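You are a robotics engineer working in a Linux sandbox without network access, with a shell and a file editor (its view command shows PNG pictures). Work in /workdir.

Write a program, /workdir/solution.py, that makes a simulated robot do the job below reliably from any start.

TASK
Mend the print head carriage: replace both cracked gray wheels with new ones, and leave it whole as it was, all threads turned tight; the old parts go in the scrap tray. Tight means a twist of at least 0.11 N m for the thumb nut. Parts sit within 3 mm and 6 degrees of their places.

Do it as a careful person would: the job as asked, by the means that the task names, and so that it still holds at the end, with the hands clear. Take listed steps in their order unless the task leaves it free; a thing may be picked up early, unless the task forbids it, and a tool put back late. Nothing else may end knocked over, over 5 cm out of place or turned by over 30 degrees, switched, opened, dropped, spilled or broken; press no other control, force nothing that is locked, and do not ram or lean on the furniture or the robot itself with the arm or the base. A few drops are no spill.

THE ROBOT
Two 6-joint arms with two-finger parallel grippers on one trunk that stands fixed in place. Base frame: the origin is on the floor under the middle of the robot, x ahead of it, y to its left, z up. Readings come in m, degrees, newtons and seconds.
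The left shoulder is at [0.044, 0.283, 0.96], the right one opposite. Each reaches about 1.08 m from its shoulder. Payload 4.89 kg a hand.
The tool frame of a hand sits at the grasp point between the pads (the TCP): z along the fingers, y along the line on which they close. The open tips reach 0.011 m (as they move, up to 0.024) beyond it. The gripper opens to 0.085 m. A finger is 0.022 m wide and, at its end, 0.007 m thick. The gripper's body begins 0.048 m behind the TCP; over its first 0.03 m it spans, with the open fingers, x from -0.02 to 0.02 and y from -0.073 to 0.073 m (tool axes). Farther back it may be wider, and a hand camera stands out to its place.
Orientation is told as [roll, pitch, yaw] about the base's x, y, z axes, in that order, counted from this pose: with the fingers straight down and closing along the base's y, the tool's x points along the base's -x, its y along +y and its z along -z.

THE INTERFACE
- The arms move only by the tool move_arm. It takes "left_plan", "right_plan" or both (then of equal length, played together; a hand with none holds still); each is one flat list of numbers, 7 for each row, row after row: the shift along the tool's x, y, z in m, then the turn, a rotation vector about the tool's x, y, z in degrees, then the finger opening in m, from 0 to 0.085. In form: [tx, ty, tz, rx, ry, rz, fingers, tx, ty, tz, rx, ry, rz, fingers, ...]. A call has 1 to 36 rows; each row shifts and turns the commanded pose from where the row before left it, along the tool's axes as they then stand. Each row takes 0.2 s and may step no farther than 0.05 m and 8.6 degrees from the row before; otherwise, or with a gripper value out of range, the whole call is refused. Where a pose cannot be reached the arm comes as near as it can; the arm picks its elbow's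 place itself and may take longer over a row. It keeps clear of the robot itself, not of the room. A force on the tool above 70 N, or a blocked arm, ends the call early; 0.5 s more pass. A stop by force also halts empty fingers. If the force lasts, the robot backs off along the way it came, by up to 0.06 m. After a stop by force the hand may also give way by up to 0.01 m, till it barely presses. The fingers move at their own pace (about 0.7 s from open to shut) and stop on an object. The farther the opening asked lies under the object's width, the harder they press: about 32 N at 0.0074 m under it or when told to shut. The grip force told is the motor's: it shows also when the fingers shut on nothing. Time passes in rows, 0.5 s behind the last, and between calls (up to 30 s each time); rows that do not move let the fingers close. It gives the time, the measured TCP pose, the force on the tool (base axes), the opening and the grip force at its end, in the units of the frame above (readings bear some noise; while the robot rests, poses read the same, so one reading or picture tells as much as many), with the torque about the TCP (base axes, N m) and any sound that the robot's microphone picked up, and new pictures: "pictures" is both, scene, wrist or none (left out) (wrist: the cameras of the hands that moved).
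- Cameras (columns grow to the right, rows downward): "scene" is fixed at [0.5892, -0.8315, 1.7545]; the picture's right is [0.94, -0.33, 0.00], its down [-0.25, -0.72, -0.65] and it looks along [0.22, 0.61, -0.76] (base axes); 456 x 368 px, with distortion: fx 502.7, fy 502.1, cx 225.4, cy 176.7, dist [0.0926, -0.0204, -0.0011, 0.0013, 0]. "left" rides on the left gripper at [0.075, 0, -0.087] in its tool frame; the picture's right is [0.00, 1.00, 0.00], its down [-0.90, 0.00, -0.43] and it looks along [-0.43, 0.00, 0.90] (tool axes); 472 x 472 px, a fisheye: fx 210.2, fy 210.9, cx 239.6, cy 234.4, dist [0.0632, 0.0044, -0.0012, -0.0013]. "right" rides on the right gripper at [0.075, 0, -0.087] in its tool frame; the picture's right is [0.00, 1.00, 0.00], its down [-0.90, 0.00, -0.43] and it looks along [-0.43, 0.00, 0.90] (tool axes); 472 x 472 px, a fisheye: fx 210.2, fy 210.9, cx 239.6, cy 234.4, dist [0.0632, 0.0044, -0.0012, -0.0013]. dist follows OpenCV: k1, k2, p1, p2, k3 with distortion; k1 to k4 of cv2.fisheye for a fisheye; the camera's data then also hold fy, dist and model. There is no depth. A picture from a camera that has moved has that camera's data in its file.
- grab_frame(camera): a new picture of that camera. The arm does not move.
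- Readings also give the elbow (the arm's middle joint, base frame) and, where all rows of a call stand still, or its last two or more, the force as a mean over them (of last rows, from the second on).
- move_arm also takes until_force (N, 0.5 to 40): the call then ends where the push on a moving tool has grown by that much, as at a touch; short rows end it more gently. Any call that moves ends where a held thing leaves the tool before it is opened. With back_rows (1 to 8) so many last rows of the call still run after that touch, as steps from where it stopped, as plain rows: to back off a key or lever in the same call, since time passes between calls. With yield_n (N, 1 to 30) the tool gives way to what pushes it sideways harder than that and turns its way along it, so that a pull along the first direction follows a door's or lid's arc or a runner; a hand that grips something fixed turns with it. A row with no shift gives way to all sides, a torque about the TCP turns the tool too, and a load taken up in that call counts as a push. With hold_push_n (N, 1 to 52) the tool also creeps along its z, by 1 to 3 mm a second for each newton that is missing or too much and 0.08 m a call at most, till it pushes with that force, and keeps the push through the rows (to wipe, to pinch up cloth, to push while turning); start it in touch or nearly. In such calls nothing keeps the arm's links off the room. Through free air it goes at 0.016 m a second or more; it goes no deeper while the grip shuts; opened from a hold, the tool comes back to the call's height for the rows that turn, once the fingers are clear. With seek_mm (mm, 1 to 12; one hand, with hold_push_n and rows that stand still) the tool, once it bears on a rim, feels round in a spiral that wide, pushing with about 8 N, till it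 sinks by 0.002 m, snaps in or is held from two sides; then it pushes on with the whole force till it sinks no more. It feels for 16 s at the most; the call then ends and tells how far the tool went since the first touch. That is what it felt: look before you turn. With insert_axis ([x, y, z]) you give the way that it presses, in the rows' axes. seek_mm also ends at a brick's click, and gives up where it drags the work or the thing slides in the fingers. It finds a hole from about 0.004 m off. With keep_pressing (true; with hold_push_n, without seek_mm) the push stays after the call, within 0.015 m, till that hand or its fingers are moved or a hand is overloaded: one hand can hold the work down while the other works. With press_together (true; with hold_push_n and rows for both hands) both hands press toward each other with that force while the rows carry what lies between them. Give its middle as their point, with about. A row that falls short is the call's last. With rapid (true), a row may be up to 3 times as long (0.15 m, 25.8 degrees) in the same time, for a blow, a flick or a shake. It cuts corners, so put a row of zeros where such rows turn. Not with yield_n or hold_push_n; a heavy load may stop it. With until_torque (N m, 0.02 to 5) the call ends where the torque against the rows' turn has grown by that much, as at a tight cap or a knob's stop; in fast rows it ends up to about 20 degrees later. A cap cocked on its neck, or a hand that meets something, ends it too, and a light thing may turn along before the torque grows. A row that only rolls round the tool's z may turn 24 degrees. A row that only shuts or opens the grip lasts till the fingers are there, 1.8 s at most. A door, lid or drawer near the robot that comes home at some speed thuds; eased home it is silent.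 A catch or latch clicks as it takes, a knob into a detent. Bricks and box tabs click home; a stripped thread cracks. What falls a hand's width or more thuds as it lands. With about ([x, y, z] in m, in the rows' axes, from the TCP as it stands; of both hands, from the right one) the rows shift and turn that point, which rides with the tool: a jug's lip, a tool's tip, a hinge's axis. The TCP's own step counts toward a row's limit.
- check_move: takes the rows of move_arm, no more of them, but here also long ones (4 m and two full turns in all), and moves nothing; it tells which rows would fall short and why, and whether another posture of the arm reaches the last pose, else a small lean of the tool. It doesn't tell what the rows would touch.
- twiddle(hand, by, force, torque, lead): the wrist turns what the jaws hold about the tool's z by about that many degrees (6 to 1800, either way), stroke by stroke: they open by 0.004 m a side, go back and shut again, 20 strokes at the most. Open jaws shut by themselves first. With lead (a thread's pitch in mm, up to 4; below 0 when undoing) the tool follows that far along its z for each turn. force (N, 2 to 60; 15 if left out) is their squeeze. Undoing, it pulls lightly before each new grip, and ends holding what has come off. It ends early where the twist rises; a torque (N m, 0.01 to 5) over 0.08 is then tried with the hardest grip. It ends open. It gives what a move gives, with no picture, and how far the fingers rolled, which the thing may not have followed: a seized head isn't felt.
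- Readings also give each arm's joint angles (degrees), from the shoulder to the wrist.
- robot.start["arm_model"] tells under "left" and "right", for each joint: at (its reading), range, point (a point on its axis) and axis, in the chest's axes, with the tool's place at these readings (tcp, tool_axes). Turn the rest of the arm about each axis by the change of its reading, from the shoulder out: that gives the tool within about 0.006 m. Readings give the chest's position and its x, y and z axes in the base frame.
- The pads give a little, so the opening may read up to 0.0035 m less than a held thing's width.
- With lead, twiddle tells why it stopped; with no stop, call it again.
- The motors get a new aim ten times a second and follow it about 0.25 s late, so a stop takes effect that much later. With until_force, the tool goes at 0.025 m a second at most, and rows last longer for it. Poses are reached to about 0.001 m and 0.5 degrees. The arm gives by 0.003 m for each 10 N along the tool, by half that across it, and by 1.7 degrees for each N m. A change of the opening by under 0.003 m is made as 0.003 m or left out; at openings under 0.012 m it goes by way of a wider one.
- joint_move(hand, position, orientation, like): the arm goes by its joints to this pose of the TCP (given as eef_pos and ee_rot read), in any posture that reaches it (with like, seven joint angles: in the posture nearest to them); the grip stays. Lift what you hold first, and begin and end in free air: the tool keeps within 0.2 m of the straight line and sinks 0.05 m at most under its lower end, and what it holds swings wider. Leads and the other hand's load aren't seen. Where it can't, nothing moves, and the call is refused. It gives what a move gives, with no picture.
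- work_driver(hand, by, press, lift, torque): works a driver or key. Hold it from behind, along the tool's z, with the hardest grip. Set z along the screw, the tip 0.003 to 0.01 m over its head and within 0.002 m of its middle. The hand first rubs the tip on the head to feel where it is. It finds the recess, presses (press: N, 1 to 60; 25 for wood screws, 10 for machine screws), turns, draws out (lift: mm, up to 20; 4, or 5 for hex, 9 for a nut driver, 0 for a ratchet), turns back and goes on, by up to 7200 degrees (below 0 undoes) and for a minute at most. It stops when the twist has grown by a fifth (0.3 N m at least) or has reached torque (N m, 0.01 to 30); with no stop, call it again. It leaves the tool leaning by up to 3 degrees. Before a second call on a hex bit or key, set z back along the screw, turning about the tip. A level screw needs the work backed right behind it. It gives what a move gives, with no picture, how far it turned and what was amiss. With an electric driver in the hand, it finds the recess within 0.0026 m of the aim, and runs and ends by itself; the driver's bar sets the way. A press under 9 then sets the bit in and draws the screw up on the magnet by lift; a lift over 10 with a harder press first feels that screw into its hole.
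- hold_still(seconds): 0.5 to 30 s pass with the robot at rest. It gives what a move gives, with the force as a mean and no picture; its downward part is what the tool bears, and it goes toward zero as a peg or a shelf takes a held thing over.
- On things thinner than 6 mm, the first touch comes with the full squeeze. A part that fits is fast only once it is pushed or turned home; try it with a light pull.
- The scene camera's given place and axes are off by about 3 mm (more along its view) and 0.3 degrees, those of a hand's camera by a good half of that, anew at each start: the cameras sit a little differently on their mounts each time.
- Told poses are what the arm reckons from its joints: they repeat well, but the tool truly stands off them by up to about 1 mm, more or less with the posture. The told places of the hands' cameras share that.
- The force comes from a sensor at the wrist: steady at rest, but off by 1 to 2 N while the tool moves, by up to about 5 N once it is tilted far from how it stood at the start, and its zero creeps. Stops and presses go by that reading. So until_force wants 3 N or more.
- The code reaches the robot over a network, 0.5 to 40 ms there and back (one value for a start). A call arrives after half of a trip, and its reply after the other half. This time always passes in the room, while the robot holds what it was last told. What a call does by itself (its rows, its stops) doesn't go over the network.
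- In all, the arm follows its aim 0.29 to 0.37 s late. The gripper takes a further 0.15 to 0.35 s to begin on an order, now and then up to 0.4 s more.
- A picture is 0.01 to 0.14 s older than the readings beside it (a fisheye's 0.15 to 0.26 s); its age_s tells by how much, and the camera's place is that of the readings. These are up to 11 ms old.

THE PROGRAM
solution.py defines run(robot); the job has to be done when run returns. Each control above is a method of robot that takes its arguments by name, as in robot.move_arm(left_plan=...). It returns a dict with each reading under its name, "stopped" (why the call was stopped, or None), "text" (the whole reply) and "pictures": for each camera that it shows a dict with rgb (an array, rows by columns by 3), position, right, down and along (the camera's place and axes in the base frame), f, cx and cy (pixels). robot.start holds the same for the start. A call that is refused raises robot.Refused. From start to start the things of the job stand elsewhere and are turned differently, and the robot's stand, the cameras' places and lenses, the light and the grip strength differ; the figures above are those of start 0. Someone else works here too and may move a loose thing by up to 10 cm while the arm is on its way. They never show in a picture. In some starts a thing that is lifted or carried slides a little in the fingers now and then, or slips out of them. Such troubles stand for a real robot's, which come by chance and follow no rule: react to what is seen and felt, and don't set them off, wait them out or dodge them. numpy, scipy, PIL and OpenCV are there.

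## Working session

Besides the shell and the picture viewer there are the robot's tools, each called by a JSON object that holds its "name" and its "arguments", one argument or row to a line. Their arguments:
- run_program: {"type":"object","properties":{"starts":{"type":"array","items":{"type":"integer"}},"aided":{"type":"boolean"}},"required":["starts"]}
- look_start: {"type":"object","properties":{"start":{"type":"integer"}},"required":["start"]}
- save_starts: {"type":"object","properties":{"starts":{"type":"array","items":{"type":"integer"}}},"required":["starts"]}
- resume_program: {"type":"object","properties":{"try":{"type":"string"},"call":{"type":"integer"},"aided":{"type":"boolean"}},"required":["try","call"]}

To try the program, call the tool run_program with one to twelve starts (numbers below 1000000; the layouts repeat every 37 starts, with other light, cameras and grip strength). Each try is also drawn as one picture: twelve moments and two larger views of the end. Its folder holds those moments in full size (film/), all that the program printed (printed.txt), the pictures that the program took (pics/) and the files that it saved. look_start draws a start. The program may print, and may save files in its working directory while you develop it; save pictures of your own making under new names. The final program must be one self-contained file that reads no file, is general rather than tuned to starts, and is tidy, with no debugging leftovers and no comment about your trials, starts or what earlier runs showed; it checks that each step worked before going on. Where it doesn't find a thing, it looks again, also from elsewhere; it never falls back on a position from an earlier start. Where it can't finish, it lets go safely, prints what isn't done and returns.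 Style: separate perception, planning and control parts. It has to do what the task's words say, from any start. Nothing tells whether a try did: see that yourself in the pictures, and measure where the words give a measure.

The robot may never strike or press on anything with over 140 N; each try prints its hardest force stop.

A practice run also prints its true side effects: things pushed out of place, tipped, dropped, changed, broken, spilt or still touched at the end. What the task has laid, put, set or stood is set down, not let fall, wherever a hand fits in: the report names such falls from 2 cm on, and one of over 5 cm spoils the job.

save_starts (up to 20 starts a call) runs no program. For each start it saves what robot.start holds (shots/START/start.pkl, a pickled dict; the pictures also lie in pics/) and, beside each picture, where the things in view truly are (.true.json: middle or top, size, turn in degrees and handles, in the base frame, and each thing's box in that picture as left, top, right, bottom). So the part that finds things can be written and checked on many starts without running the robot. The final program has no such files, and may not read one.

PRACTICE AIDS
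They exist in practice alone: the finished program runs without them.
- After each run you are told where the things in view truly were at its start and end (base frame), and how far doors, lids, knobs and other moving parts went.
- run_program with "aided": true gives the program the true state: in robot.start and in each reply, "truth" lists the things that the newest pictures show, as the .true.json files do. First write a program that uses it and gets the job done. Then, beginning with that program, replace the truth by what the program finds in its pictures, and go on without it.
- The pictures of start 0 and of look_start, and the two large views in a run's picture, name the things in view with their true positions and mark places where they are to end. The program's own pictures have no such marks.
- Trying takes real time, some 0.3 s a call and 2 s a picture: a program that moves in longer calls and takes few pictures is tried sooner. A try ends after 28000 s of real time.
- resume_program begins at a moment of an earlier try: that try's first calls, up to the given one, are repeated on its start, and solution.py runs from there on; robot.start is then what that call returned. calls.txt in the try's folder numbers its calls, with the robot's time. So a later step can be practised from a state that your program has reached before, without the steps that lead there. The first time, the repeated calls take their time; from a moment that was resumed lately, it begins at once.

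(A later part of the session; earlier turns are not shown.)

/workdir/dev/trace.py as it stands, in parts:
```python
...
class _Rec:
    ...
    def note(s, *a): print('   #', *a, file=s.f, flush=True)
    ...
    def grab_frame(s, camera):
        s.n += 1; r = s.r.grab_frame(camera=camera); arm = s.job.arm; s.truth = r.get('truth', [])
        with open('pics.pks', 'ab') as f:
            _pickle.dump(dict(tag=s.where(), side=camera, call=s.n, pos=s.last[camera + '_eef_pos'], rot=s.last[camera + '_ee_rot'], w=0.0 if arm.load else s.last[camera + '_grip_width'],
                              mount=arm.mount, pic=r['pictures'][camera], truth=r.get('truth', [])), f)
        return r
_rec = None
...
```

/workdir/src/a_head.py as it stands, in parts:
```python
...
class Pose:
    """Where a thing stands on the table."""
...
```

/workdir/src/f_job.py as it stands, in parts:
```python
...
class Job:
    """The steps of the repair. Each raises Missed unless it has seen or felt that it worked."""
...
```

View /workdir/pics/chk88.png

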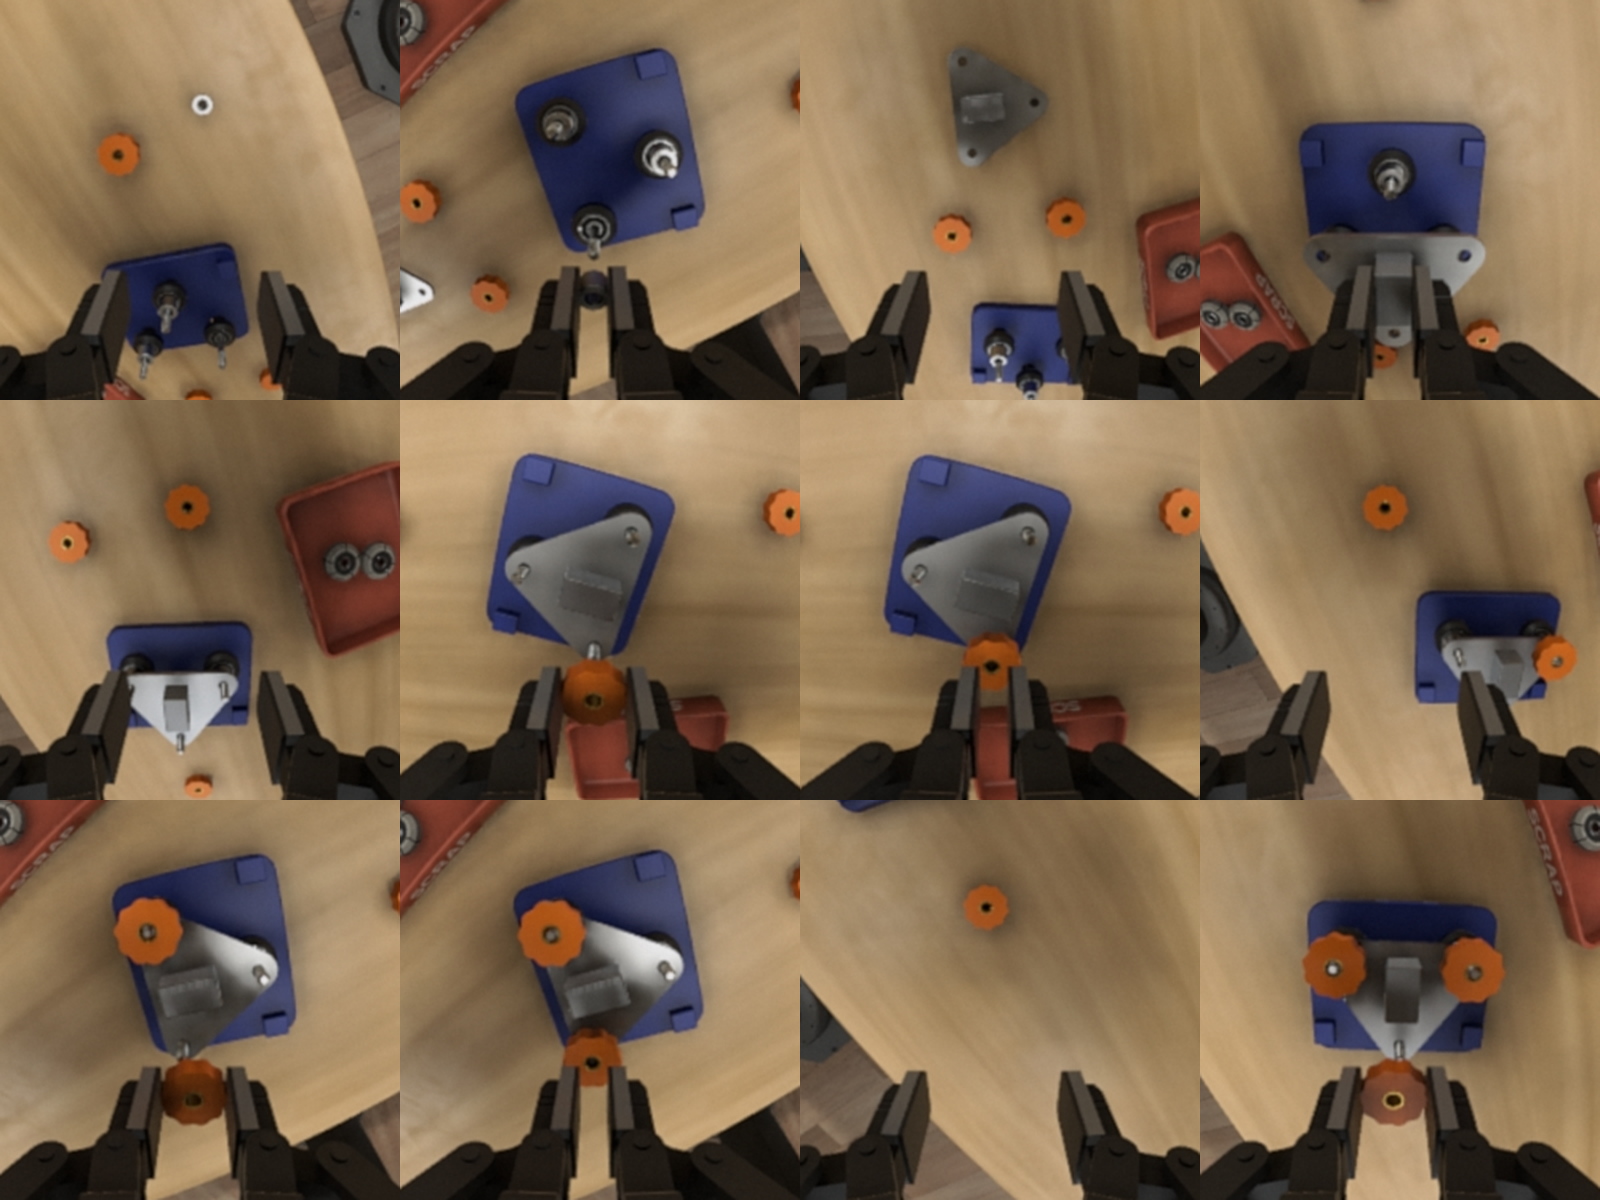

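```bash
cd /workdir; ls dev; cat build.sh; cat dev/trace.py; cat dev/tv.py; cat src/e_arm.py; sed -n 1,140p src/a_head.py
```

```text
a1.py
a2.py
a3.py
cam.py
cj.py
ctl1.py
dr.py
e1.py
e2.py
e3.py
e4.py
e5.py
e6.py
e7.py
e8.py
ed.py
f1.py
f2.py
f3.py
fit.py
g1.py
g2.py
g3.py
g4.py
g5.py
g6.py
h1.py
h2.py
h3.py
h4.py
h5.py
ins.py
lay.py
lib0.py
lies.pk
m.png
m0.png
m1.png
off.py
p41.py
p42.py
p43.py
p44.py
p45.py
p46.py
p47.py
p48.py
pk.py
show.py
sol.py
solution_v5.py
sp.py
src_v1
src_v2
src_v3
src_v4
src_v5
surv
surveyonly.py
sy.py
t1.py
t2.py
t3.py
t4.py
t5.py
t6.py
t7.py
t8.py
t9.py
trace.py
tv.py
unused.py
wb.py
wd.py
wr.py
x_drop.py
x_grip.py
x_one.py
x_plate.py
x_tip.py
x_top.py
x_wall.py
z.png
#!/bin/sh
cd /workdir && cat src/a_head.py src/b_see.py src/c_find.py src/d_plan.py src/e_arm.py src/f_job.py "$@" > solution.py && python3 -c "import solution" && wc -l solution.py


# ---------------- development only ----------------
import pickle as _pickle, sys as _sys, time as _time, traceback as _tb
class _Rec:
    def __init__(s, robot):
        s.r = robot; s.start = robot.start; s.Refused = robot.Refused; s.n = 0; s.last = robot.start; s.T0 = _time.time(); s.job = None
        s.f = open('trace.txt', 'a')
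    def where(s):
        f = _sys._getframe(2); names = []
        while f:
            if f.f_code.co_name in ('carry_out', 'run', '_run'): break
            if f.f_code.co_name not in ('play', '<listcomp>', '<genexpr>'): names.append(f.f_code.co_name)
            f = f.f_back
        return '.'.join(names[::-1])
    def note(s, *a): print('   #', *a, file=s.f, flush=True)
    def move_arm(s, **k):
        s.n += 1; r = s.last = s.r.move_arm(**k); h = 'left' if 'left_plan' in k else 'right'
        ro = r[h + '_ee_rot']; p = np.array(r[h + '_eef_pos']) + TIP * orientation(ro[2], ro[1], ro[0])[:, 2]
        F = r.get(h + '_mean force') or r[h + '_force']; T = r[h + '_wrist_torque']
        print('%d t%.0f r%.0f %s %s xy %.4f %.4f z%.1f rot %.1f %.1f %.1f j7 %.0f F %.1f %.1f %.1f T %.2f %.2f %.2f w%.1f g%.0f %s %s' % (
            s.n, r['t'], _time.time() - s.T0, h[0], s.where(), p[0], p[1], (p[2] - TABLE - s.job.arm.level) * 1e3, *ro, r[h + '_joint angles'][6], *F, *T, r[h + '_grip_width'] * 1e3,
            r[h + '_grasp_force'], (r['stopped'] or '')[:150].replace('the force on the tool changed by as much as was asked', 'TOUCH').split('; the commanded')[0],
            ' '.join(l for l in r['text'].split('\n') if 'sound' in l or 'microphone' in l)), file=s.f, flush=True)
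        return r
    def grab_frame(s, camera):
        s.n += 1; r = s.r.grab_frame(camera=camera); arm = s.job.arm; s.truth = r.get('truth', [])
        with open('pics.pks', 'ab') as f:
            _pickle.dump(dict(tag=s.where(), side=camera, call=s.n, pos=s.last[camera + '_eef_pos'], rot=s.last[camera + '_ee_rot'], w=0.0 if arm.load else s.last[camera + '_grip_width'],
                              mount=arm.mount, pic=r['pictures'][camera], truth=r.get('truth', [])), f)
        return r
_rec = None
def _show(v):
    if isinstance(v, Pose): return '(%.4f,%.4f,%.1f)' % (*v.xy, v.yaw)
    if isinstance(v, Lie): return 'Lie(%s %.1f,%.1f z%.1f bottom %.1f tilt %.0f axis %.0f)' % (v.kind.name, *(v.centre[:2] * 1e3), (v.centre[2] - TABLE) * 1e3, v.bottom * 1e3, v.tilt, bearing(v.axes[:, 2]))
    if isinstance(v, Grip): return 'Grip(%.1f,%.1f z%.1f yaw %.0f lean %.0f open %.1f)' % (*(v.xy * 1e3), v.height * 1e3, v.yaw, v.lean, v.opening * 1e3)
    if isinstance(v, (tuple, list)): return '[' + ' '.join(_show(u) for u in v) + ']'
    if isinstance(v, np.ndarray): return str(np.round(v * 1e3, 1))
    if isinstance(v, float): return '%.4f' % v
    return str(v)
def _noted(name, f):
    def g(*a, **k):
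        v = f(*a, **k); _rec.note(name, _show(v)); return v
    return g
for _n in ('calibrate', 'find_parts', 'find_tray', 'count_scrapped', 'find_new_wheels'): globals()[_n] = _noted(_n, globals()[_n])
_fit = fit_base
def fit_base(view, guess):
    v = _fit(view, guess)
    if _sys._getframe(1).f_code.co_name == 'glance': _rec.note('fit_base' if _sys._getframe(2).f_code.co_name == 'sight' else 'unmoved', _show(v), 'moved', _show(v[0].xy - guess.xy), '%.1f' % (v[0].yaw - guess.yaw))
    return v
find_carriage = _noted('find_carriage', find_carriage)
Job.wrench = _noted('wrench', Job.wrench); Job.loosen = _noted('loosen', Job.loosen); Job.spot_for = _noted('spot', Job.spot_for)
Scene.grip_for = _noted('grip_for', Scene.grip_for); Scene.way_out = _noted('way_out', Scene.way_out); Scene.is_roomy = _noted('is_roomy', Scene.is_roomy)
_route = Scene.route
def _r(self, *a):
    v = _route(self, *a)
    if v: _rec.note('route', _show(v))
    return v
Scene.route = _r
_NAMES = {NUT: 'thumb nut', SPACER: 'aluminum spacer', OLD_WHEEL: 'cracked gray wheel', NEW_WHEEL: 'roller wheel', PLATE: 'front plate'}
def _true(kind, near):
    ts = [t for t in getattr(_rec, 'truth', []) if t['name'] == _NAMES[kind]]
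    if not ts: return 'no truth'
    t = min(ts, key=lambda t: distance(t['centre'], near))
    return 'truth %.1f,%.1f z%.1f tilt %s' % (t['centre'][0] * 1e3, t['centre'][1] * 1e3, (t['centre'][2] - TABLE) * 1e3, t.get('tilt'))
_ff = find_fallen
def find_fallen(views, kind, scene, near):
    t0 = _time.process_time(); v = _ff(views, kind, scene, near)
    _rec.note('find_fallen', _show(v), _true(kind, near if v is None else v.centre), 'cpu %.0f' % (_time.process_time() - t0)); return v
_learn = Job.learn_offset
def _l(self):
    had = self.contact; _learn(self)
    if had: _rec.note('offset', _show(self.offset), 'level %.1f' % (self.arm.level * 1e3))
Job.learn_offset = _l
_init = Job.__init__
def _job_init(self, robot): _init(self, robot); robot.job = self
Job.__init__ = _job_init
_run = run
def print(*a, _p=print, **k):
    if 'file' in k: return _p(*a, **k)
    _p('[%d]' % _rec.n, *a); _rec.note('PRINT', *a)
def run(robot):
    global _rec
    _rec = _Rec(robot); _run(_rec)
import sys,re,glob
# usage: tv.py run_dir from to [regex to keep] [regex to drop]
d=glob.glob('runs/'+sys.argv[1])[0]; a,b=int(sys.argv[2]),int(sys.argv[3])
keep=sys.argv[4] if len(sys.argv)>4 and sys.argv[4] else '.'; drop=sys.argv[5] if len(sys.argv)>5 else r'poise|mean_twist|find_parts \[\]'
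n=0
for l in open(d+'/trace.txt'):
    m=re.match(r'(\d+) t\d+ r\d+ (\w) (\S*) xy (\S+) (\S+) z(\S+) rot (\S+) (\S+) (\S+) j7 (\S+) F (\S+) (\S+) (\S+) T (\S+) (\S+) (\S+) w(\S+) g(\S+) (.*)',l)
    if m: n=int(m[1])
    if not a<=n<=b or not re.search(keep,l) or (drop and re.search(drop,l)): continue
    if m:
        w='.'.join(m[3].replace('.move','').split('.')[-2:])
        print(n,w,'%.1f,%.1f'%(float(m[4])*1e3,float(m[5])*1e3),'z'+m[6],'y%.0f'%float(m[9]),'F%.0f,%.0f,%s'%(float(m[11]),float(m[12]),m[13]),'T'+m[16],'w'+m[17],m[19].strip()[:70])
    else: print(l.strip()[:130])


# ======================================================================================
# Control: the arms
# ======================================================================================

class Missed(Exception):
    """A step did not work out this time."""


def orientation(yaw, pitch=0.0, roll=0.0):
    return Rotation.from_euler("xyz", [roll, pitch, yaw], degrees=True).as_matrix() * [-1, 1, -1]


@dataclass
class Load:
    """A part in the hand."""
    part: Part
    scene: Scene  # all else
    hold: float  # how far above its underside the finger tips are
    turn: float  # its yaw less that of the hand


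class Arm:
    """One arm, told in terms of its finger tips: their place, their height, the hand's yaw."""

    def __init__(self, robot, side):
        self.robot, self.side, self.reach = robot, side, Reach(side)
        self.reading = robot.start
        self.opening = 0.085
        self.lean = 0.0
        self.load = None
        self.twists = []  # the torque against a clockwise turn, after each move
        self.mount = np.zeros(6)  # how the camera really sits on the hand
        self.level = 0.0  # how much too high the arm reckons its finger tips

    def read(self, name):
        return np.array(self.reading[f"{self.side}_{name}"], float)

    @property
    def tips(self):
        roll, pitch, yaw = self.read("ee_rot")
        return self.read("eef_pos") + TIP * orientation(yaw, pitch, roll)[:, 2]

    @property
    def xy(self):
        return self.tips[:2]

    @property
    def height(self):
        return self.tips[2] - TABLE - self.level

    @property
    def yaw(self):
        """Counted on through full turns, as the wrist does."""
        joints = self.read("joint angles")
        rough = self.reach.sign * (joints[6] - joints[0])
        return rough + wrap(self.read("ee_rot")[2] - rough)

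    @property
    def width(self):
        return float(self.read("grip_width"))

    def twist(self, count):
        """The sensor is off by another bit after each move, so this is a mean over the last ones."""
        return float(np.mean(self.twists[-count:]))

    def row(self, down=0.0, roll=0.0):
        return [0.0, 0.0, down, 0.0, 0.0, roll, self.opening]

    def rolls(self, angle, pace=24.0):
        """Rows that turn the hand clockwise about its fingers."""
        n = math.ceil(abs(angle) / pace)
        return [self.row(roll=angle / n) for _ in range(n)]

    def still(self, n=2):
        return [self.row()] * n

    def play(self, rows, **guard):
        """Run the rows. True if the guard ended them."""
        for k in range(0, len(rows), 36):
            plan = {f"{self.side}_plan": [float(v) for row in rows[k:k + 36] for v in row]}
            self.reading = self.robot.move_arm(**plan, pictures="none", **guard)
            self.twists.append(self.read("wrist_torque")[2])
            if self.load and self.width < self.opening + 0.005:
                part, self.load = self.load.part, None
                part.lose(self.xy)
                raise Missed(f"the {part.kind.name} slipped out of the fingers")
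            stopped = self.reading["stopped"]
            if stopped and not guard and (self.load or "held thing" not in stopped):
                raise Missed(stopped)
            if stopped:
                return True
        return False

    def move(self, xy, height, yaw=None, lean=None, pace=0.04, still=1, **guard):
        """Go there in a straight line. A lean is outward when the camera is on the far side."""
        (roll0, pitch0, _), yaw0 = self.read("ee_rot"), self.yaw
        yaw = yaw0 if yaw is None else yaw
        self.lean = self.lean if lean is None else lean
        tcp = at_height(xy, height + self.level) - TIP * orientation(yaw, self.lean)[:, 2]
        shift = tcp - self.read("eef_pos")
        n = max(1, math.ceil(max(np.linalg.norm(shift) / pace, abs(self.lean - pitch0) / 4)))
        if self.lean and abs(pitch0) > 2:
            n = max(n, math.ceil(abs(yaw - yaw0) / 6))
        on_the_way = 6 * n if bool(self.lean) == (abs(pitch0) > 2) else 0
        spare = yaw - yaw0 - float(np.clip(yaw - yaw0, -on_the_way, on_the_way))
        before, after = (spare, 0.0) if self.lean else (0.0, spare)  # the rest is turned while upright
        rows = self.rolls(-before)
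        axes = orientation(yaw0, pitch0, roll0) @ Rotation.from_euler("z", -before, degrees=True).as_matrix()
        for t in np.arange(1, n + 1) / n:
            following = orientation(yaw0 + before + (yaw - yaw0 - spare) * t,
                                    pitch0 + (self.lean - pitch0) * t, roll0 * (1 - t))
            turn = Rotation.from_matrix(axes.T @ following).as_rotvec(degrees=True)
            rows.append([*(axes.T @ shift / n), *turn, self.opening])
            axes = following
        return self.play(rows + self.rolls(-after) + self.still(still), **guard)

    def rise(self, height=CARRY):
        if self.height < height - 0.003:
            self.move(self.xy, height, pace=0.008 if self.load else 0.02, still=0)

    def ready(self, opening):
        """Rise, and only then let the fingers go to this opening."""
        self.rise()
        self.opening = opening

    def travel(self, xy, yaw, height=CARRY, lean=0.0):
        """Go there clear of the things on the table, and come to rest."""
        self.rise()
        if self.load:
            for corner in self.load.scene.route(self.reach, self.xy, xy, self.load.part.kind.radius):
                self.move(corner, CARRY, None if lean or self.lean else yaw, pace=0.025, still=0)
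        self.move(xy, height, yaw, lean, pace=0.025 if self.load else 0.04, still=2)
        if distance(self.xy, xy) > 0.006:
            raise Missed(f"the {self.side} hand fell short of its aim")

    def poise(self, xy, height, yaw):
        """Stand exactly there. The arm ignores tiny steps, so corrections ride on steps down."""
        for _ in range(3):
            for above in (0.006, 0.003, 0.0):
                self.move(xy, height + above, yaw, pace=0.01)
            if distance(self.xy, xy) < 0.0003:
                return

    def descend(self, height):
        """Go straight down through what should be free air."""
        for _ in range(2):
            self.move(self.xy, height, pace=0.005, still=0, until_force=4)
            if self.height < height + 0.002:
                return
        raise Missed("something is in the way of the hand")

    def touch(self, height, beyond=0.004):
        """Feel down to a little under this height. The height of the touch, or None."""
        for _ in range(2):
            if not self.move(self.xy, height - beyond, pace=0.002, still=0, until_force=3.5):
                return None
            if self.height < height + 0.002:
                break
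        return self.height

    def seek(self):
        """Feel for the stud with the held part, then take the push off."""
        if not self.play(self.still(), hold_push_n=8, seek_mm=2):
            self.play([self.row(down=-0.004)])
        self.move(self.xy, self.height + 0.0025)

    def jaws(self, opening):
        self.opening = max(0.0, opening)
        self.play(self.still(1))

    def grip(self, width):
        """Shut the fingers on something of this width. False if they find nothing like it."""
        self.jaws(width - 0.010)
        return abs(self.width - width) < 0.003

    def let_go(self, clearance=0.008):
        self.load = None
        self.jaws(min(0.085, self.width + clearance))

    def weight(self):
        """The downward force on the hand at rest."""
        self.play(self.still(4))
        return -float(self.read("mean force")[2])

    def look(self):
        picture = self.robot.grab_frame(camera=self.side)["pictures"][self.side]
        return View(picture, self.mount, 0.0 if self.load else self.width)

    def look_at(self, xy, height, side=1):
        """A view with the camera nearly over this place and the fingers to one side of it."""
        if not self.load:
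            self.ready(0.05)
        place = self.reach.clamp(xy + 0.06 * toward(self.reach.heading(xy) + 90 * side), height)
        self.travel(place, self.reach.heading(place) + 90 * side, height)
        return self.look()

    def look_round(self, xy):
        """Four views of a place, from all sides."""
        self.ready(0.085)
        place, views = self.reach.clamp(xy), []
        side = 1 if self.yaw > self.reach.heading(self.xy) else -1
        for turn in (135, 45, -45, -135):
            self.travel(place, self.reach.heading(place) + side * turn)
            views.append(self.look())
        return views

    def rest(self):
        """Out of the way, beside the table."""
        place = np.array([0.5, 0.55 * self.reach.sign])
        self.rise(0.12)
        self.travel(place, self.reach.heading(place), 0.24)
"""Mend the print head carriage: swap its two cracked wheels for new ones."""
import itertools
import math
import random
from dataclasses import dataclass

import cv2
import numpy as np
from scipy import ndimage, optimize
from scipy.sparse import csgraph
from scipy.spatial import KDTree
from scipy.spatial.transform import Rotation

# ======================================================================================
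# The parts. Lengths in m, angles in degrees, heights above the table.
# ======================================================================================

TABLE = 0.74
UP = np.array([0.0, 0.0, 1.0])

BASE_SIZE = np.array([0.100, 0.086])
BASE_TOP = 0.0095
STUDS = np.array([[0.028, 0.0203], [-0.028, 0.0203], [0.0, -0.0203]])  # in the carriage's frame
STUD_TOP = 0.058
BLOCK = np.array([0.0, 0.010])  # the grip block on the front plate, in the carriage's frame
NUT_TIGHT, NUT_FREE = 0.056, 0.0606  # a nut's top when it is down, and when it is off its thread
TIGHT, LOOSE = 0.16, 0.07  # N m as felt on a nut; tight is the 0.11 asked, plus a margin
TRAY_INSIDE = np.array([0.100, 0.075])
TRAY_FLOOR = 0.004


def turned(yaw):
    """The 2 x 2 matrix of a turn by yaw."""
    c, s = math.cos(math.radians(yaw)), math.sin(math.radians(yaw))
    return np.array([[c, -s], [s, c]])


def toward(angle):
    return turned(angle)[:, 0]


def wrap(angle, period=360.0):
    return (angle + period / 2) % period - period / 2


def bearing(vector):
    return math.degrees(math.atan2(vector[1], vector[0]))


def distance(a, b):
    return float(np.hypot(a[0] - b[0], a[1] - b[1]))


def at_height(xy, height):
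    """Points in the base frame, this high above the table."""
    xy = np.asarray(xy, float)
    return np.concatenate([xy, np.full(xy.shape[:-1] + (1,), TABLE + height)], -1)


@dataclass
class Pose:
    """Where a thing stands on the table."""
    xy: np.ndarray
    yaw: float = 0.0

    def point(self, local):
        return self.xy + np.asarray(local) @ turned(self.yaw).T

    def points(self, local):
        return np.column_stack([self.point(local[:, :2]), TABLE + local[:, 2]])

    def local(self, xy):
        return (xy - self.xy) @ turned(self.yaw)


def cylinder(radius, bottom, top, centre=(0.0, 0.0)):
    """A convex solid is the hull of its points."""
    ring = np.array([centre + radius * toward(a) for a in np.arange(0, 360, 7.5)])
    return np.vstack([np.insert(ring, 2, z, axis=1) for z in (bottom, top)])


def box(centre, size, bottom, top):
    return np.array([[centre[0] + a * size[0], centre[1] + b * size[1], z]
                     for a in (-0.5, 0.5) for b in (-0.5, 0.5) for z in (bottom, top)])


def fill_hull(image, places, value):
    """Paint the convex hull of these (row, column) places."""
    cv2.fillConvexPoly(image, cv2.convexHull(np.round(16 * places[:, ::-1]).astype(np.int32)), value, shift=4)


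def slab(length, width, corner, profile):
    """A slab with round corners and a profile of (inset, height) pairs."""
    points = []
    for inset, z in profile:
        for k, (sx, sy) in enumerate([(1, 1), (-1, 1), (-1, -1), (1, -1)]):
            for a in np.linspace(0, np.pi / 2, 7) + k * np.pi / 2:
                points.append([sx * (length / 2 - corner) + (corner - inset) * math.cos(a),
                               sy * (width / 2 - corner) + (corner - inset) * math.sin(a), z])
    return np.array(points)


@dataclass(frozen=True, eq=False)
class Kind:
    name: str
    width: float  # across the grip
    radius: float  # of the room it takes up on the table
    hold: float  # how far above its underside the finger tips take it
    middle: float  # how far above its underside the middle of its grip lies
    seat: float  # where its underside comes to rest on a stud
    solids: list  # its convex pieces, the one to be gripped first


NUT = Kind("thumb nut", 0.025, 0.013, 0.0025, 0.0075, 0.049,
           [cylinder(0.01255, 0.003, 0.012), cylinder(0.0075, 0, 0.003)])
PLATE = Kind("front plate", 0.014, 0.039, 0.007, 0.011, 0.041,
             [box((0, 0), (0.014, 0.024), 0.003, 0.019),
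              np.vstack([cylinder(0.0085, 0, 0.003, stud - BLOCK)[::3] for stud in STUDS])])
SPACER = Kind("spacer", 0.012, 0.006, 0.002, 0.0055, 0.030, [cylinder(0.006, 0, 0.011)])
OLD_WHEEL, NEW_WHEEL = (
    Kind(name, 0.024, 0.012, 0.002, 0.0055, 0.019,
         [np.vstack([cylinder(0.012, 0.0025, 0.0085), cylinder(0.009, 0, 0.011)])])
    for name in ("cracked wheel", "new wheel"))


BASE_SOLID = slab(*BASE_SIZE, 0.0102, [(0.002, 0), (0, 0.002), (0, 0.0085), (0.001, BASE_TOP)])
NUT_SOLIDS = [cylinder(0.01255, 0.047, NUT_TIGHT, stud) for stud in STUDS]
LUGS = [box((x, -0.031), (0.012, 0.014), BASE_TOP, 0.018) for x in (-0.042, 0.042)]
POSTS = ([cylinder(0.0025, 0.019, STUD_TOP, stud) for stud in STUDS]
         + [cylinder(0.006, BASE_TOP, 0.019, stud) for stud in STUDS]
         + [kind.solids[0] + [*STUDS[2], kind.seat] for kind in (NEW_WHEEL, SPACER)])
TRAY_SOLIDS = ([box((0, 0), TRAY_INSIDE, 0, TRAY_FLOOR)]
               + [box((x, 0), (0.005, 0.085), 0, 0.022) for x in (-0.0525, 0.0525)]
               + [box((0, y), (0.110, 0.005), 0, 0.022) for y in (-0.04, 0.04)])


@dataclass(frozen=True, eq=False)
class Station:
    """A place on the carriage at which the hand works, in the carriage's frame."""
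    spot: np.ndarray
```

```bash
cd /workdir; grep -n grab_frame runs/032_start86/calls.txt | tail -22
```

```text
571:571 959.5 s grab_frame
585:585 974.7 s grab_frame
613:613 1038.5 s grab_frame
623:623 1056.9 s grab_frame
637:637 1075.0 s grab_frame
662:662 1137.5 s grab_frame
687:687 1165.5 s grab_frame
716:716 1197.1 s grab_frame
742:742 1224.3 s grab_frame
771:771 1255.0 s grab_frame
800:800 1285.5 s grab_frame
829:829 1316.6 s grab_frame
859:859 1348.7 s grab_frame
883:883 1374.6 s grab_frame
898:898 1393.6 s grab_frame
921:921 1420.5 s grab_frame
950:950 1453.8 s grab_frame
979:979 1486.9 s grab_frame
1005:1005 1517.0 s grab_frame
1023:1023 1539.0 s grab_frame
1025:1025 1540.3 s grab_frame
1038:1038 1557.2 s grab_frame
```

```bash
cd /workdir; cat > dev/x_tight.py <<'E'


# development only: from a carriage with its nuts run down, just the tightening
def _steps(self):
    def begin():
        self.main, self.helper = self.arms
        t = [t for t in self.arm.robot.grab_frame(camera='left')['truth'] if t['name'] == 'print head carriage'][0]
        self.carriage = Pose(np.array(t['centre'][:2]), -75.0)
    yield "begin", begin, ()
    yield "measure", self.measure, ()
    yield "gauge", self.gauge, ()
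    for part in self.nuts:
        yield "tighten", self.tighten, (part,)
Job.steps = _steps
_wr = Job.wrench
def _w(self, nut):
    v = _wr(self, nut)
    ts = self.arm.robot.grab_frame(camera='left')['truth']
    _rec.note('TRUTH', [(t['name'][:5], [round(x * 1e3, 1) for x in t['centre']], {k: t[k] for k in t if 'turn' in k or 'yaw' in k}) for t in ts if t['name'] in ('thumb nut', 'print head carriage')])
    return v
Job.wrench = _w
E
./build.sh dev/trace.py dev/x_tight.py; sed -n 680,690p runs/032_start86/calls.txt
```

```text
1883 solution.py
680 1157.2 s move_arm
681 1158.2 s move_arm
682 1159.9 s move_arm
683 1160.9 s move_arm
684 1162.1 s move_arm
685 1162.9 s move_arm
686 1165.5 s move_arm
687 1165.5 s grab_frame
688 1166.8 s move_arm
689 1167.8 s move_arm
690 1168.8 s move_arm
```

{"name": "resume_program", "arguments": {
  "try": "032_start86",
  "call": 686,
  "aided": true
}}

```text
start 86: the program ran to its end; ended at 1625 s after 420 calls; force stops 0; side effects: none; picture: runs/033_start86/film.png
truly, at the start (base frame, m): print head carriage middle [0.78, 0.466, 0.769], turned -75.0 degrees; roller wheel middle [0.664, 0.189, 0.745], turned -133.0 degrees; roller wheel middle [0.643, -0.007, 0.745], turned -97.0 degrees; roller wheel middle [0.76, 0.461, 0.764], turned -75.0 degrees; front plate middle [0.779, 0.466, 0.79], turned -75.0 degrees; thumb nut middle [0.792, 0.498, 0.79], turned -75.0 degrees; thumb nut middle [0.806, 0.444, 0.79], turned -75.0 degrees; thumb nut middle [0.76, 0.461, 0.79], turned -75.0 degrees; cracked gray wheel middle [0.792, 0.498, 0.764], turned -75.0 degrees; cracked gray wheel middle [0.806, 0.444, 0.764], turned -75.0 degrees; scrap tray inside top [0.833, 0.106, 0.744], turned 127.0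 degrees; scrap tray middle [0.833, 0.106, 0.751], turned 127.0 degrees
truly, at the end (base frame, m): print head carriage middle [0.803, 0.484, 0.769], turned -90.0 degrees; roller wheel middle [0.823, 0.456, 0.764], turned 119.0 degrees; roller wheel middle [0.782, 0.484, 0.764], turned -91.0 degrees; front plate middle [0.803, 0.484, 0.79], turned -90.0 degrees; thumb nut middle [0.823, 0.512, 0.79], turned -15.0 degrees; thumb nut middle [0.823, 0.456, 0.79], turned 150.0 degrees; thumb nut middle [0.782, 0.484, 0.79], turned -73.0 degrees; cracked gray wheel middle [0.82, 0.109, 0.749], turned -177.0 degrees; cracked gray wheel middle [0.848, 0.102, 0.749], turned -28.0 degrees; scrap tray inside top [0.833, 0.106, 0.744], turned 127.0 degrees
[243] Trying again: the thumb nut does not get tight
[420] The carriage is mended.
```

```bash
cd /workdir; ./build.sh; cmp solution.py dev/solution_v5.py && echo restored; grep -n "TRUTH\|# wrench\|PRINT" runs/033_start86/trace.txt | cut -c1-330
```

```text
1778 solution.py
restored
72:   # wrench True
73:   # TRUTH [('print', [792.0, 480.0, 769.0], {'yaw': -83.0}), ('thumb', [809.0, 510.0, 791.0], {'yaw': -67.0}), ('thumb', [816.0, 455.0, 790.0], {'yaw': 157.0}), ('thumb', [772.0, 478.0, 791.0], {'yaw': 137.0})]
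105:   # wrench False
106:   # TRUTH [('print', [793.0, 480.0, 769.0], {'yaw': -83.0}), ('thumb', [810.0, 510.0, 791.0], {'yaw': -114.0}), ('thumb', [816.0, 455.0, 790.0], {'yaw': 156.0}), ('thumb', [773.0, 478.0, 791.0], {'yaw': 136.0})]
131:   # wrench False
132:   # TRUTH [('print', [794.0, 480.0, 769.0], {'yaw': -84.0}), ('thumb', [811.0, 510.0, 791.0], {'yaw': -163.0}), ('thumb', [817.0, 455.0, 790.0], {'yaw': 156.0}), ('thumb', [774.0, 478.0, 791.0], {'yaw': 136.0})]
163:   # wrench False
164:   # TRUTH [('print', [795.0, 480.0, 769.0], {'yaw': -84.0}), ('thumb', [812.0, 510.0, 791.0], {'yaw': 150.0}), ('thumb', [818.0, 454.0, 790.0], {'yaw': 156.0}), ('thumb', [774.0, 478.0, 791.0], {'yaw': 136.0})]
195:   # wrench False
196:   # TRUTH [('print', [795.0, 480.0, 769.0], {'yaw': -85.0}), ('thumb', [813.0, 510.0, 791.0], {'yaw': 102.0}), ('thumb', [818.0, 454.0, 790.0], {'yaw': 155.0}), ('thumb', [775.0, 478.0, 791.0], {'yaw': 135.0})]
227:   # wrench False
228:   # TRUTH [('print', [796.0, 480.0, 769.0], {'yaw': -85.0}), ('thumb', [814.0, 510.0, 791.0], {'yaw': 53.0}), ('thumb', [819.0, 454.0, 790.0], {'yaw': 154.0}), ('thumb', [776.0, 478.0, 791.0], {'yaw': 135.0})]
253:   # wrench False
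254:   # TRUTH [('print', [798.0, 481.0, 769.0], {'yaw': -86.0}), ('thumb', [816.0, 510.0, 791.0], {'yaw': 8.0}), ('thumb', [820.0, 454.0, 790.0], {'yaw': 154.0}), ('thumb', [777.0, 479.0, 791.0], {'yaw': 134.0})]
255:   # PRINT Trying again: the thumb nut does not get tight
284:   # wrench False
285:   # TRUTH [('print', [799.0, 481.0, 769.0], {'yaw': -87.0}), ('thumb', [818.0, 510.0, 791.0], {'yaw': -8.0}), ('thumb', [820.0, 454.0, 790.0], {'yaw': 152.0}), ('thumb', [778.0, 481.0, 791.0], {'yaw': 132.0})]
304:   # wrench True
305:   # TRUTH [('print', [799.0, 482.0, 769.0], {'yaw': -88.0}), ('thumb', [819.0, 511.0, 790.0], {'yaw': -13.0}), ('thumb', [820.0, 455.0, 790.0], {'yaw': 151.0}), ('thumb', [779.0, 482.0, 791.0], {'yaw': 131.0})]
331:   # wrench False
332:   # TRUTH [('print', [800.0, 483.0, 769.0], {'yaw': -89.0}), ('thumb', [819.0, 511.0, 790.0], {'yaw': -14.0}), ('thumb', [821.0, 455.0, 790.0], {'yaw': 151.0}), ('thumb', [780.0, 482.0, 791.0], {'yaw': 83.0})]
363:   # wrench False
364:   # TRUTH [('print', [801.0, 483.0, 769.0], {'yaw': -89.0}), ('thumb', [821.0, 511.0, 790.0], {'yaw': -14.0}), ('thumb', [822.0, 455.0, 790.0], {'yaw': 151.0}), ('thumb', [781.0, 482.0, 791.0], {'yaw': 35.0})]
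389:   # wrench False
390:   # TRUTH [('print', [802.0, 483.0, 769.0], {'yaw': -89.0}), ('thumb', [822.0, 512.0, 790.0], {'yaw': -14.0}), ('thumb', [822.0, 456.0, 790.0], {'yaw': 151.0}), ('thumb', [782.0, 483.0, 791.0], {'yaw': -10.0})]
415:   # wrench False
416:   # TRUTH [('print', [803.0, 484.0, 769.0], {'yaw': -90.0}), ('thumb', [822.0, 512.0, 790.0], {'yaw': -15.0}), ('thumb', [823.0, 456.0, 790.0], {'yaw': 150.0}), ('thumb', [782.0, 484.0, 791.0], {'yaw': -58.0})]
441:   # wrench True
442:   # TRUTH [('print', [803.0, 484.0, 769.0], {'yaw': -90.0}), ('thumb', [823.0, 512.0, 790.0], {'yaw': -15.0}), ('thumb', [823.0, 456.0, 790.0], {'yaw': 150.0}), ('thumb', [782.0, 484.0, 790.0], {'yaw': -73.0})]
447:   # PRINT The carriage is mended.
```

```bash
cd /workdir; python dev/tv.py 033_start86 60 275 'wrench' 'poise|sight|fit_base|grip_on_stud|rise' | cut -c1-90 | head -170
```

```text
68 g.wrench 814.5,454.8 z50.8 y-31 F-3,-2,12.1 T0.06 w25.5 
69 g.wrench 815.6,455.1 z50.6 y-35 F-0,-0,12.7 T0.25 w25.5 
70 g.wrench 815.6,454.9 z50.5 y-39 F0,-1,13.6 T0.24 w25.5 
71 g.wrench 815.9,454.8 z50.5 y-43 F0,-0,14.9 T0.24 w25.5 
72 let_go.jaws 815.8,454.8 z50.6 y-43 F-0,-1,0.9 T0.01 w33.6 
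# wrench True
90 g.wrench 808.6,510.9 z50.5 y105 F-4,-1,12.6 T0.01 w25.5 
91 g.wrench 808.8,510.9 z50.4 y101 F-4,-2,14.3 T0.06 w25.5 
92 g.wrench 809.1,511.2 z50.6 y97 F-4,-2,13.6 T0.05 w25.5 
93 g.wrench 809.3,511.1 z50.6 y93 F-3,0,14.1 T0.06 w25.5 
94 g.wrench 809.5,511.1 z50.5 y89 F-4,-2,13.7 T0.03 w25.5 
95 g.wrench 809.6,511.1 z50.5 y85 F-3,0,13.7 T0.04 w25.5 
96 g.wrench 809.7,511.0 z50.5 y81 F-1,-0,13.3 T0.05 w25.5 
97 g.wrench 809.7,511.0 z50.4 y77 F-1,-1,14.0 T0.05 w25.5 
98 g.wrench 809.9,510.9 z50.4 y73 F-0,-1,12.7 T0.05 w25.5 
99 g.wrench 809.8,511.0 z50.3 y69 F-1,-1,13.0 T0.01 w25.5 
100 g.wrench 810.0,511.0 z50.3 y65 F-1,-1,15.1 T0.04 w25.5 
101 g.wrench 810.1,510.9 z50.2 y61 F-1,-1,15.3 T0.05 w25.5 
102 g.wrench 810.0,510.8 z50.1 y57 F-1,-1,13.2 T0.05 w25.5 
103 let_go.jaws 810.1,510.7 z50.2 y57 F-1,-1,0.8 T0.02 w33.6 
# wrench False
114 g.wrench 810.5,510.8 z50.2 y105 F-3,-1,12.1 T0.01 w25.5 
115 g.wrench 810.7,510.8 z50.2 y100 F-4,-2,14.0 T0.06 w25.5 
116 g.wrench 810.7,511.0 z50.4 y97 F-3,-1,14.0 T0.05 w25.5 
117 g.wrench 810.8,510.9 z50.4 y93 F-2,0,13.4 T0.04 w25.5 
118 g.wrench 810.8,510.9 z50.3 y89 F0,-1,13.2 T0.06 w25.5 
119 g.wrench 811.0,510.9 z50.2 y84 F-0,-0,15.5 T0.05 w25.5 
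120 g.wrench 811.0,510.8 z50.2 y81 F-0,-0,13.1 T0.05 w25.5 
121 g.wrench 811.1,510.9 z50.1 y77 F-1,-2,13.1 T0.05 w25.5 
122 g.wrench 811.0,510.8 z50.1 y72 F0,-0,12.5 T0.05 w25.5 
123 g.wrench 811.2,510.9 z50.0 y69 F-0,-0,13.0 T0.06 w25.5 
124 g.wrench 811.2,510.8 z50.0 y64 F-0,-0,12.7 T0.04 w25.5 
125 g.wrench 811.2,510.9 z49.9 y61 F-0,-1,13.2 T0.05 w25.5 
126 g.wrench 811.2,510.9 z49.8 y57 F-0,-0,13.2 T0.04 w25.5 
127 let_go.jaws 811.2,510.9 z49.9 y57 F-0,-1,0.5 T0.02 w33.6 
# wrench False
144 g.wrench 811.3,510.3 z49.6 y104 F-4,-0,12.6 T0.00 w26.1 
145 g.wrench 811.4,510.2 z49.6 y100 F-4,0,13.1 T0.04 w26.1 
146 g.wrench 811.5,510.2 z49.5 y96 F-1,-0,13.3 T0.03 w26.1 
147 g.wrench 811.5,510.2 z49.5 y92 F-1,-1,13.1 T0.06 w26.1 
148 g.wrench 811.4,510.2 z49.4 y88 F-1,-0,13.1 T0.05 w26.1 
149 g.wrench 811.5,510.2 z49.4 y84 F-1,-0,13.0 T0.04 w26.1 
150 g.wrench 811.6,510.1 z49.4 y80 F-0,-1,13.1 T0.06 w26.1 
151 g.wrench 811.6,510.1 z49.3 y76 F-1,-0,13.3 T0.04 w26.1 
152 g.wrench 811.6,510.2 z49.3 y72 F-1,-0,13.1 T0.04 w26.1 
153 g.wrench 811.7,510.1 z49.2 y67 F-1,-0,12.8 T-0.01 w26.1 
154 g.wrench 811.7,510.1 z49.1 y64 F-1,-1,15.0 T0.06 w26.1 
155 g.wrench 811.8,510.0 z49.1 y60 F-2,-1,14.5 T0.05 w26.1 
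156 g.wrench 811.8,510.0 z49.1 y56 F-1,-1,14.8 T0.04 w26.1 
157 let_go.jaws 811.8,510.3 z48.2 y56 F-1,-1,0.9 T0.03 w34.8 
# wrench False
174 g.wrench 812.4,510.4 z50.0 y104 F-3,-0,12.6 T0.01 w25.2 
175 g.wrench 812.6,510.3 z50.0 y100 F-2,1,13.7 T0.04 w25.2 
176 g.wrench 812.7,510.4 z49.9 y96 F0,-1,13.4 T0.04 w25.2 
177 g.wrench 812.7,510.3 z49.9 y92 F0,-0,13.5 T0.04 w25.2 
178 g.wrench 812.8,510.4 z49.8 y88 F-0,-0,13.0 T0.05 w25.2 
179 g.wrench 812.8,510.4 z49.8 y84 F0,-0,13.3 T0.05 w25.2 
180 g.wrench 812.9,510.4 z49.7 y80 F-0,-1,14.9 T0.05 w25.2 
181 g.wrench 812.9,510.2 z49.7 y76 F-0,-1,15.2 T0.05 w25.2 
182 g.wrench 812.9,510.3 z49.6 y72 F-0,-0,15.0 T0.05 w25.2 
183 g.wrench 812.9,510.2 z49.6 y68 F0,-1,13.3 T0.04 w25.2 
184 g.wrench 812.9,510.1 z49.6 y64 F0,-0,13.2 T0.04 w25.2 
185 g.wrench 812.9,510.1 z49.6 y60 F0,-0,12.7 T0.05 w25.2 
186 g.wrench 813.0,510.1 z49.5 y56 F-0,-0,15.1 T0.05 w25.2 
187 let_go.jaws 812.9,510.2 z48.4 y56 F-0,-1,1.2 T0.04 w33.1 
# wrench False
204 g.wrench 813.2,510.2 z50.0 y103 F-4,-1,12.8 T0.02 w26.1 
205 g.wrench 813.3,510.3 z50.0 y99 F-4,-2,14.2 T0.04 w26.1 
206 g.wrench 813.4,510.3 z50.0 y95 F-3,-2,14.4 T0.05 w26.1 
207 g.wrench 814.0,510.4 z50.0 y91 F-2,1,14.1 T0.04 w26.1 
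208 g.wrench 814.1,510.4 z50.0 y88 F-2,0,13.9 T0.04 w26.1 
209 g.wrench 814.3,510.4 z49.9 y83 F-4,-1,14.4 T0.05 w26.1 
210 g.wrench 814.3,510.4 z49.9 y79 F0,-1,13.3 T0.06 w26.1 
211 g.wrench 814.4,510.4 z49.9 y76 F0,-1,13.2 T0.04 w26.1 
212 g.wrench 814.4,510.4 z49.8 y71 F-0,-1,15.0 T0.05 w26.1 
213 g.wrench 814.4,510.3 z49.8 y67 F-0,-1,14.9 T0.06 w26.1 
214 g.wrench 814.4,510.3 z49.8 y63 F-1,-1,15.3 T0.06 w26.1 
215 g.wrench 814.4,510.3 z49.7 y60 F-1,-1,15.6 T0.04 w26.1 
216 g.wrench 814.4,510.2 z49.7 y55 F-2,-2,15.2 T0.04 w26.1 
217 let_go.jaws 814.2,510.1 z48.6 y55 F-0,-1,1.0 T0.02 w34.8 
# wrench False
228 g.wrench 815.0,510.5 z50.0 y102 F-4,-2,12.8 T0.01 w25.5 
229 g.wrench 815.1,510.6 z50.0 y99 F-4,-2,13.9 T0.03 w25.5 
230 g.wrench 815.3,510.6 z49.9 y95 F-4,-2,14.1 T0.05 w25.5 
231 g.wrench 815.5,510.7 z49.9 y91 F-4,-2,11.7 T0.05 w25.5 
232 g.wrench 815.7,510.8 z49.9 y87 F-4,-2,14.0 T0.04 w25.5 
233 g.wrench 815.8,510.8 z49.8 y83 F0,-1,13.3 T0.04 w25.5 
234 g.wrench 815.9,510.8 z49.7 y79 F0,-1,13.3 T0.05 w25.2 
235 g.wrench 815.9,510.8 z49.6 y75 F0,0,12.7 T0.04 w25.2 
236 g.wrench 815.9,510.7 z49.5 y70 F-0,-1,13.4 T0.06 w25.2 
237 g.wrench 815.9,510.5 z49.5 y67 F-0,-1,13.1 T0.05 w25.2 
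238 g.wrench 815.9,510.6 z49.4 y63 F0,-1,13.0 T0.07 w25.2 
239 g.wrench 815.8,510.6 z49.3 y59 F-0,-1,13.7 T0.06 w25.2 
240 g.wrench 816.0,510.5 z49.2 y55 F0,-1,13.1 T0.02 w25.2 
241 let_go.jaws 815.9,510.5 z49.2 y55 F-0,-1,0.5 T0.02 w33.1 
# wrench False
259 g.wrench 816.4,510.4 z50.3 y102 F-4,-2,15.2 T0.02 w26.1 
260 g.wrench 816.7,510.4 z50.3 y98 F-5,-2,18.2 T0.15 w26.1 
261 g.wrench 817.0,510.7 z50.0 y94 F-2,-3,14.7 T0.06 w26.1 
262 g.wrench 817.0,510.7 z49.8 y90 F-2,-2,16.7 T0.16 w26.1 
263 g.wrench 817.3,511.0 z49.4 y86 F-0,-0,14.5 T0.18 w26.1 
264 g.wrench 817.4,510.9 z48.6 y82 F-1,-1,14.7 T0.09 w26.1 
265 g.wrench 817.4,510.7 z47.5 y78 F-1,-1,16.1 T0.11 w26.1 
266 g.wrench 817.5,510.6 z46.6 y74 F-1,-1,16.5 T0.07 w25.5 
267 g.wrench 817.5,510.8 z45.6 y70 F-2,-1,15.5 T0.09 w25.2 
268 g.wrench 817.6,510.5 z44.8 y66 F-2,-1,17.2 T0.20 w25.2 
269 let_go.jaws 817.5,510.5 z44.8 y66 F-0,-1,0.8 T0.02 w33.6 
# wrench False
```

```bash
cd /workdir; python dev/tv.py 033_start86 270 420 'wrench' 'poise|sight|fit_base|grip_on_stud|rise' | cut -c1-90 | awk '/# wrench True/{for(i=n-6;i<=n;i++)print a[i]; print} {a[++n]=$0}'; cmp solution.py dev/solution_v5.py && echo clean
```

```text
# wrench False
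283 g.wrench 818.0,510.6 z50.1 y100 F-2,-2,14.7 T-0.02 w25.5 
284 g.wrench 818.1,510.9 z49.3 y97 F-4,-2,15.3 T0.14 w25.2 
285 g.wrench 818.4,510.9 z48.6 y93 F-2,-3,15.4 T0.21 w25.2 
286 g.wrench 818.5,511.2 z48.3 y89 F-1,-1,14.9 T0.25 w25.2 
287 let_go.jaws 818.7,511.2 z47.3 y89 F-0,-1,0.9 T0.03 w33.6 
# wrench True
408 g.wrench 782.1,484.0 z50.1 y20 F-3,-2,11.4 T0.07 w25.5 
409 g.wrench 782.2,484.0 z49.7 y16 F-2,-1,11.4 T0.13 w25.2 
410 g.wrench 782.3,484.0 z49.6 y13 F-2,0,13.7 T0.14 w25.2 
411 g.wrench 782.3,484.0 z49.5 y9 F-0,-1,13.8 T0.20 w25.2 
412 g.wrench 782.4,484.0 z49.3 y5 F-1,-1,15.5 T0.15 w25.2 
413 g.wrench 782.1,484.1 z49.0 y1 F-0,-2,15.6 T0.21 w25.2 
414 let_go.jaws 782.3,484.1 z48.1 y1 F-0,-1,0.6 T0.02 w33.1 
# wrench True
clean
```

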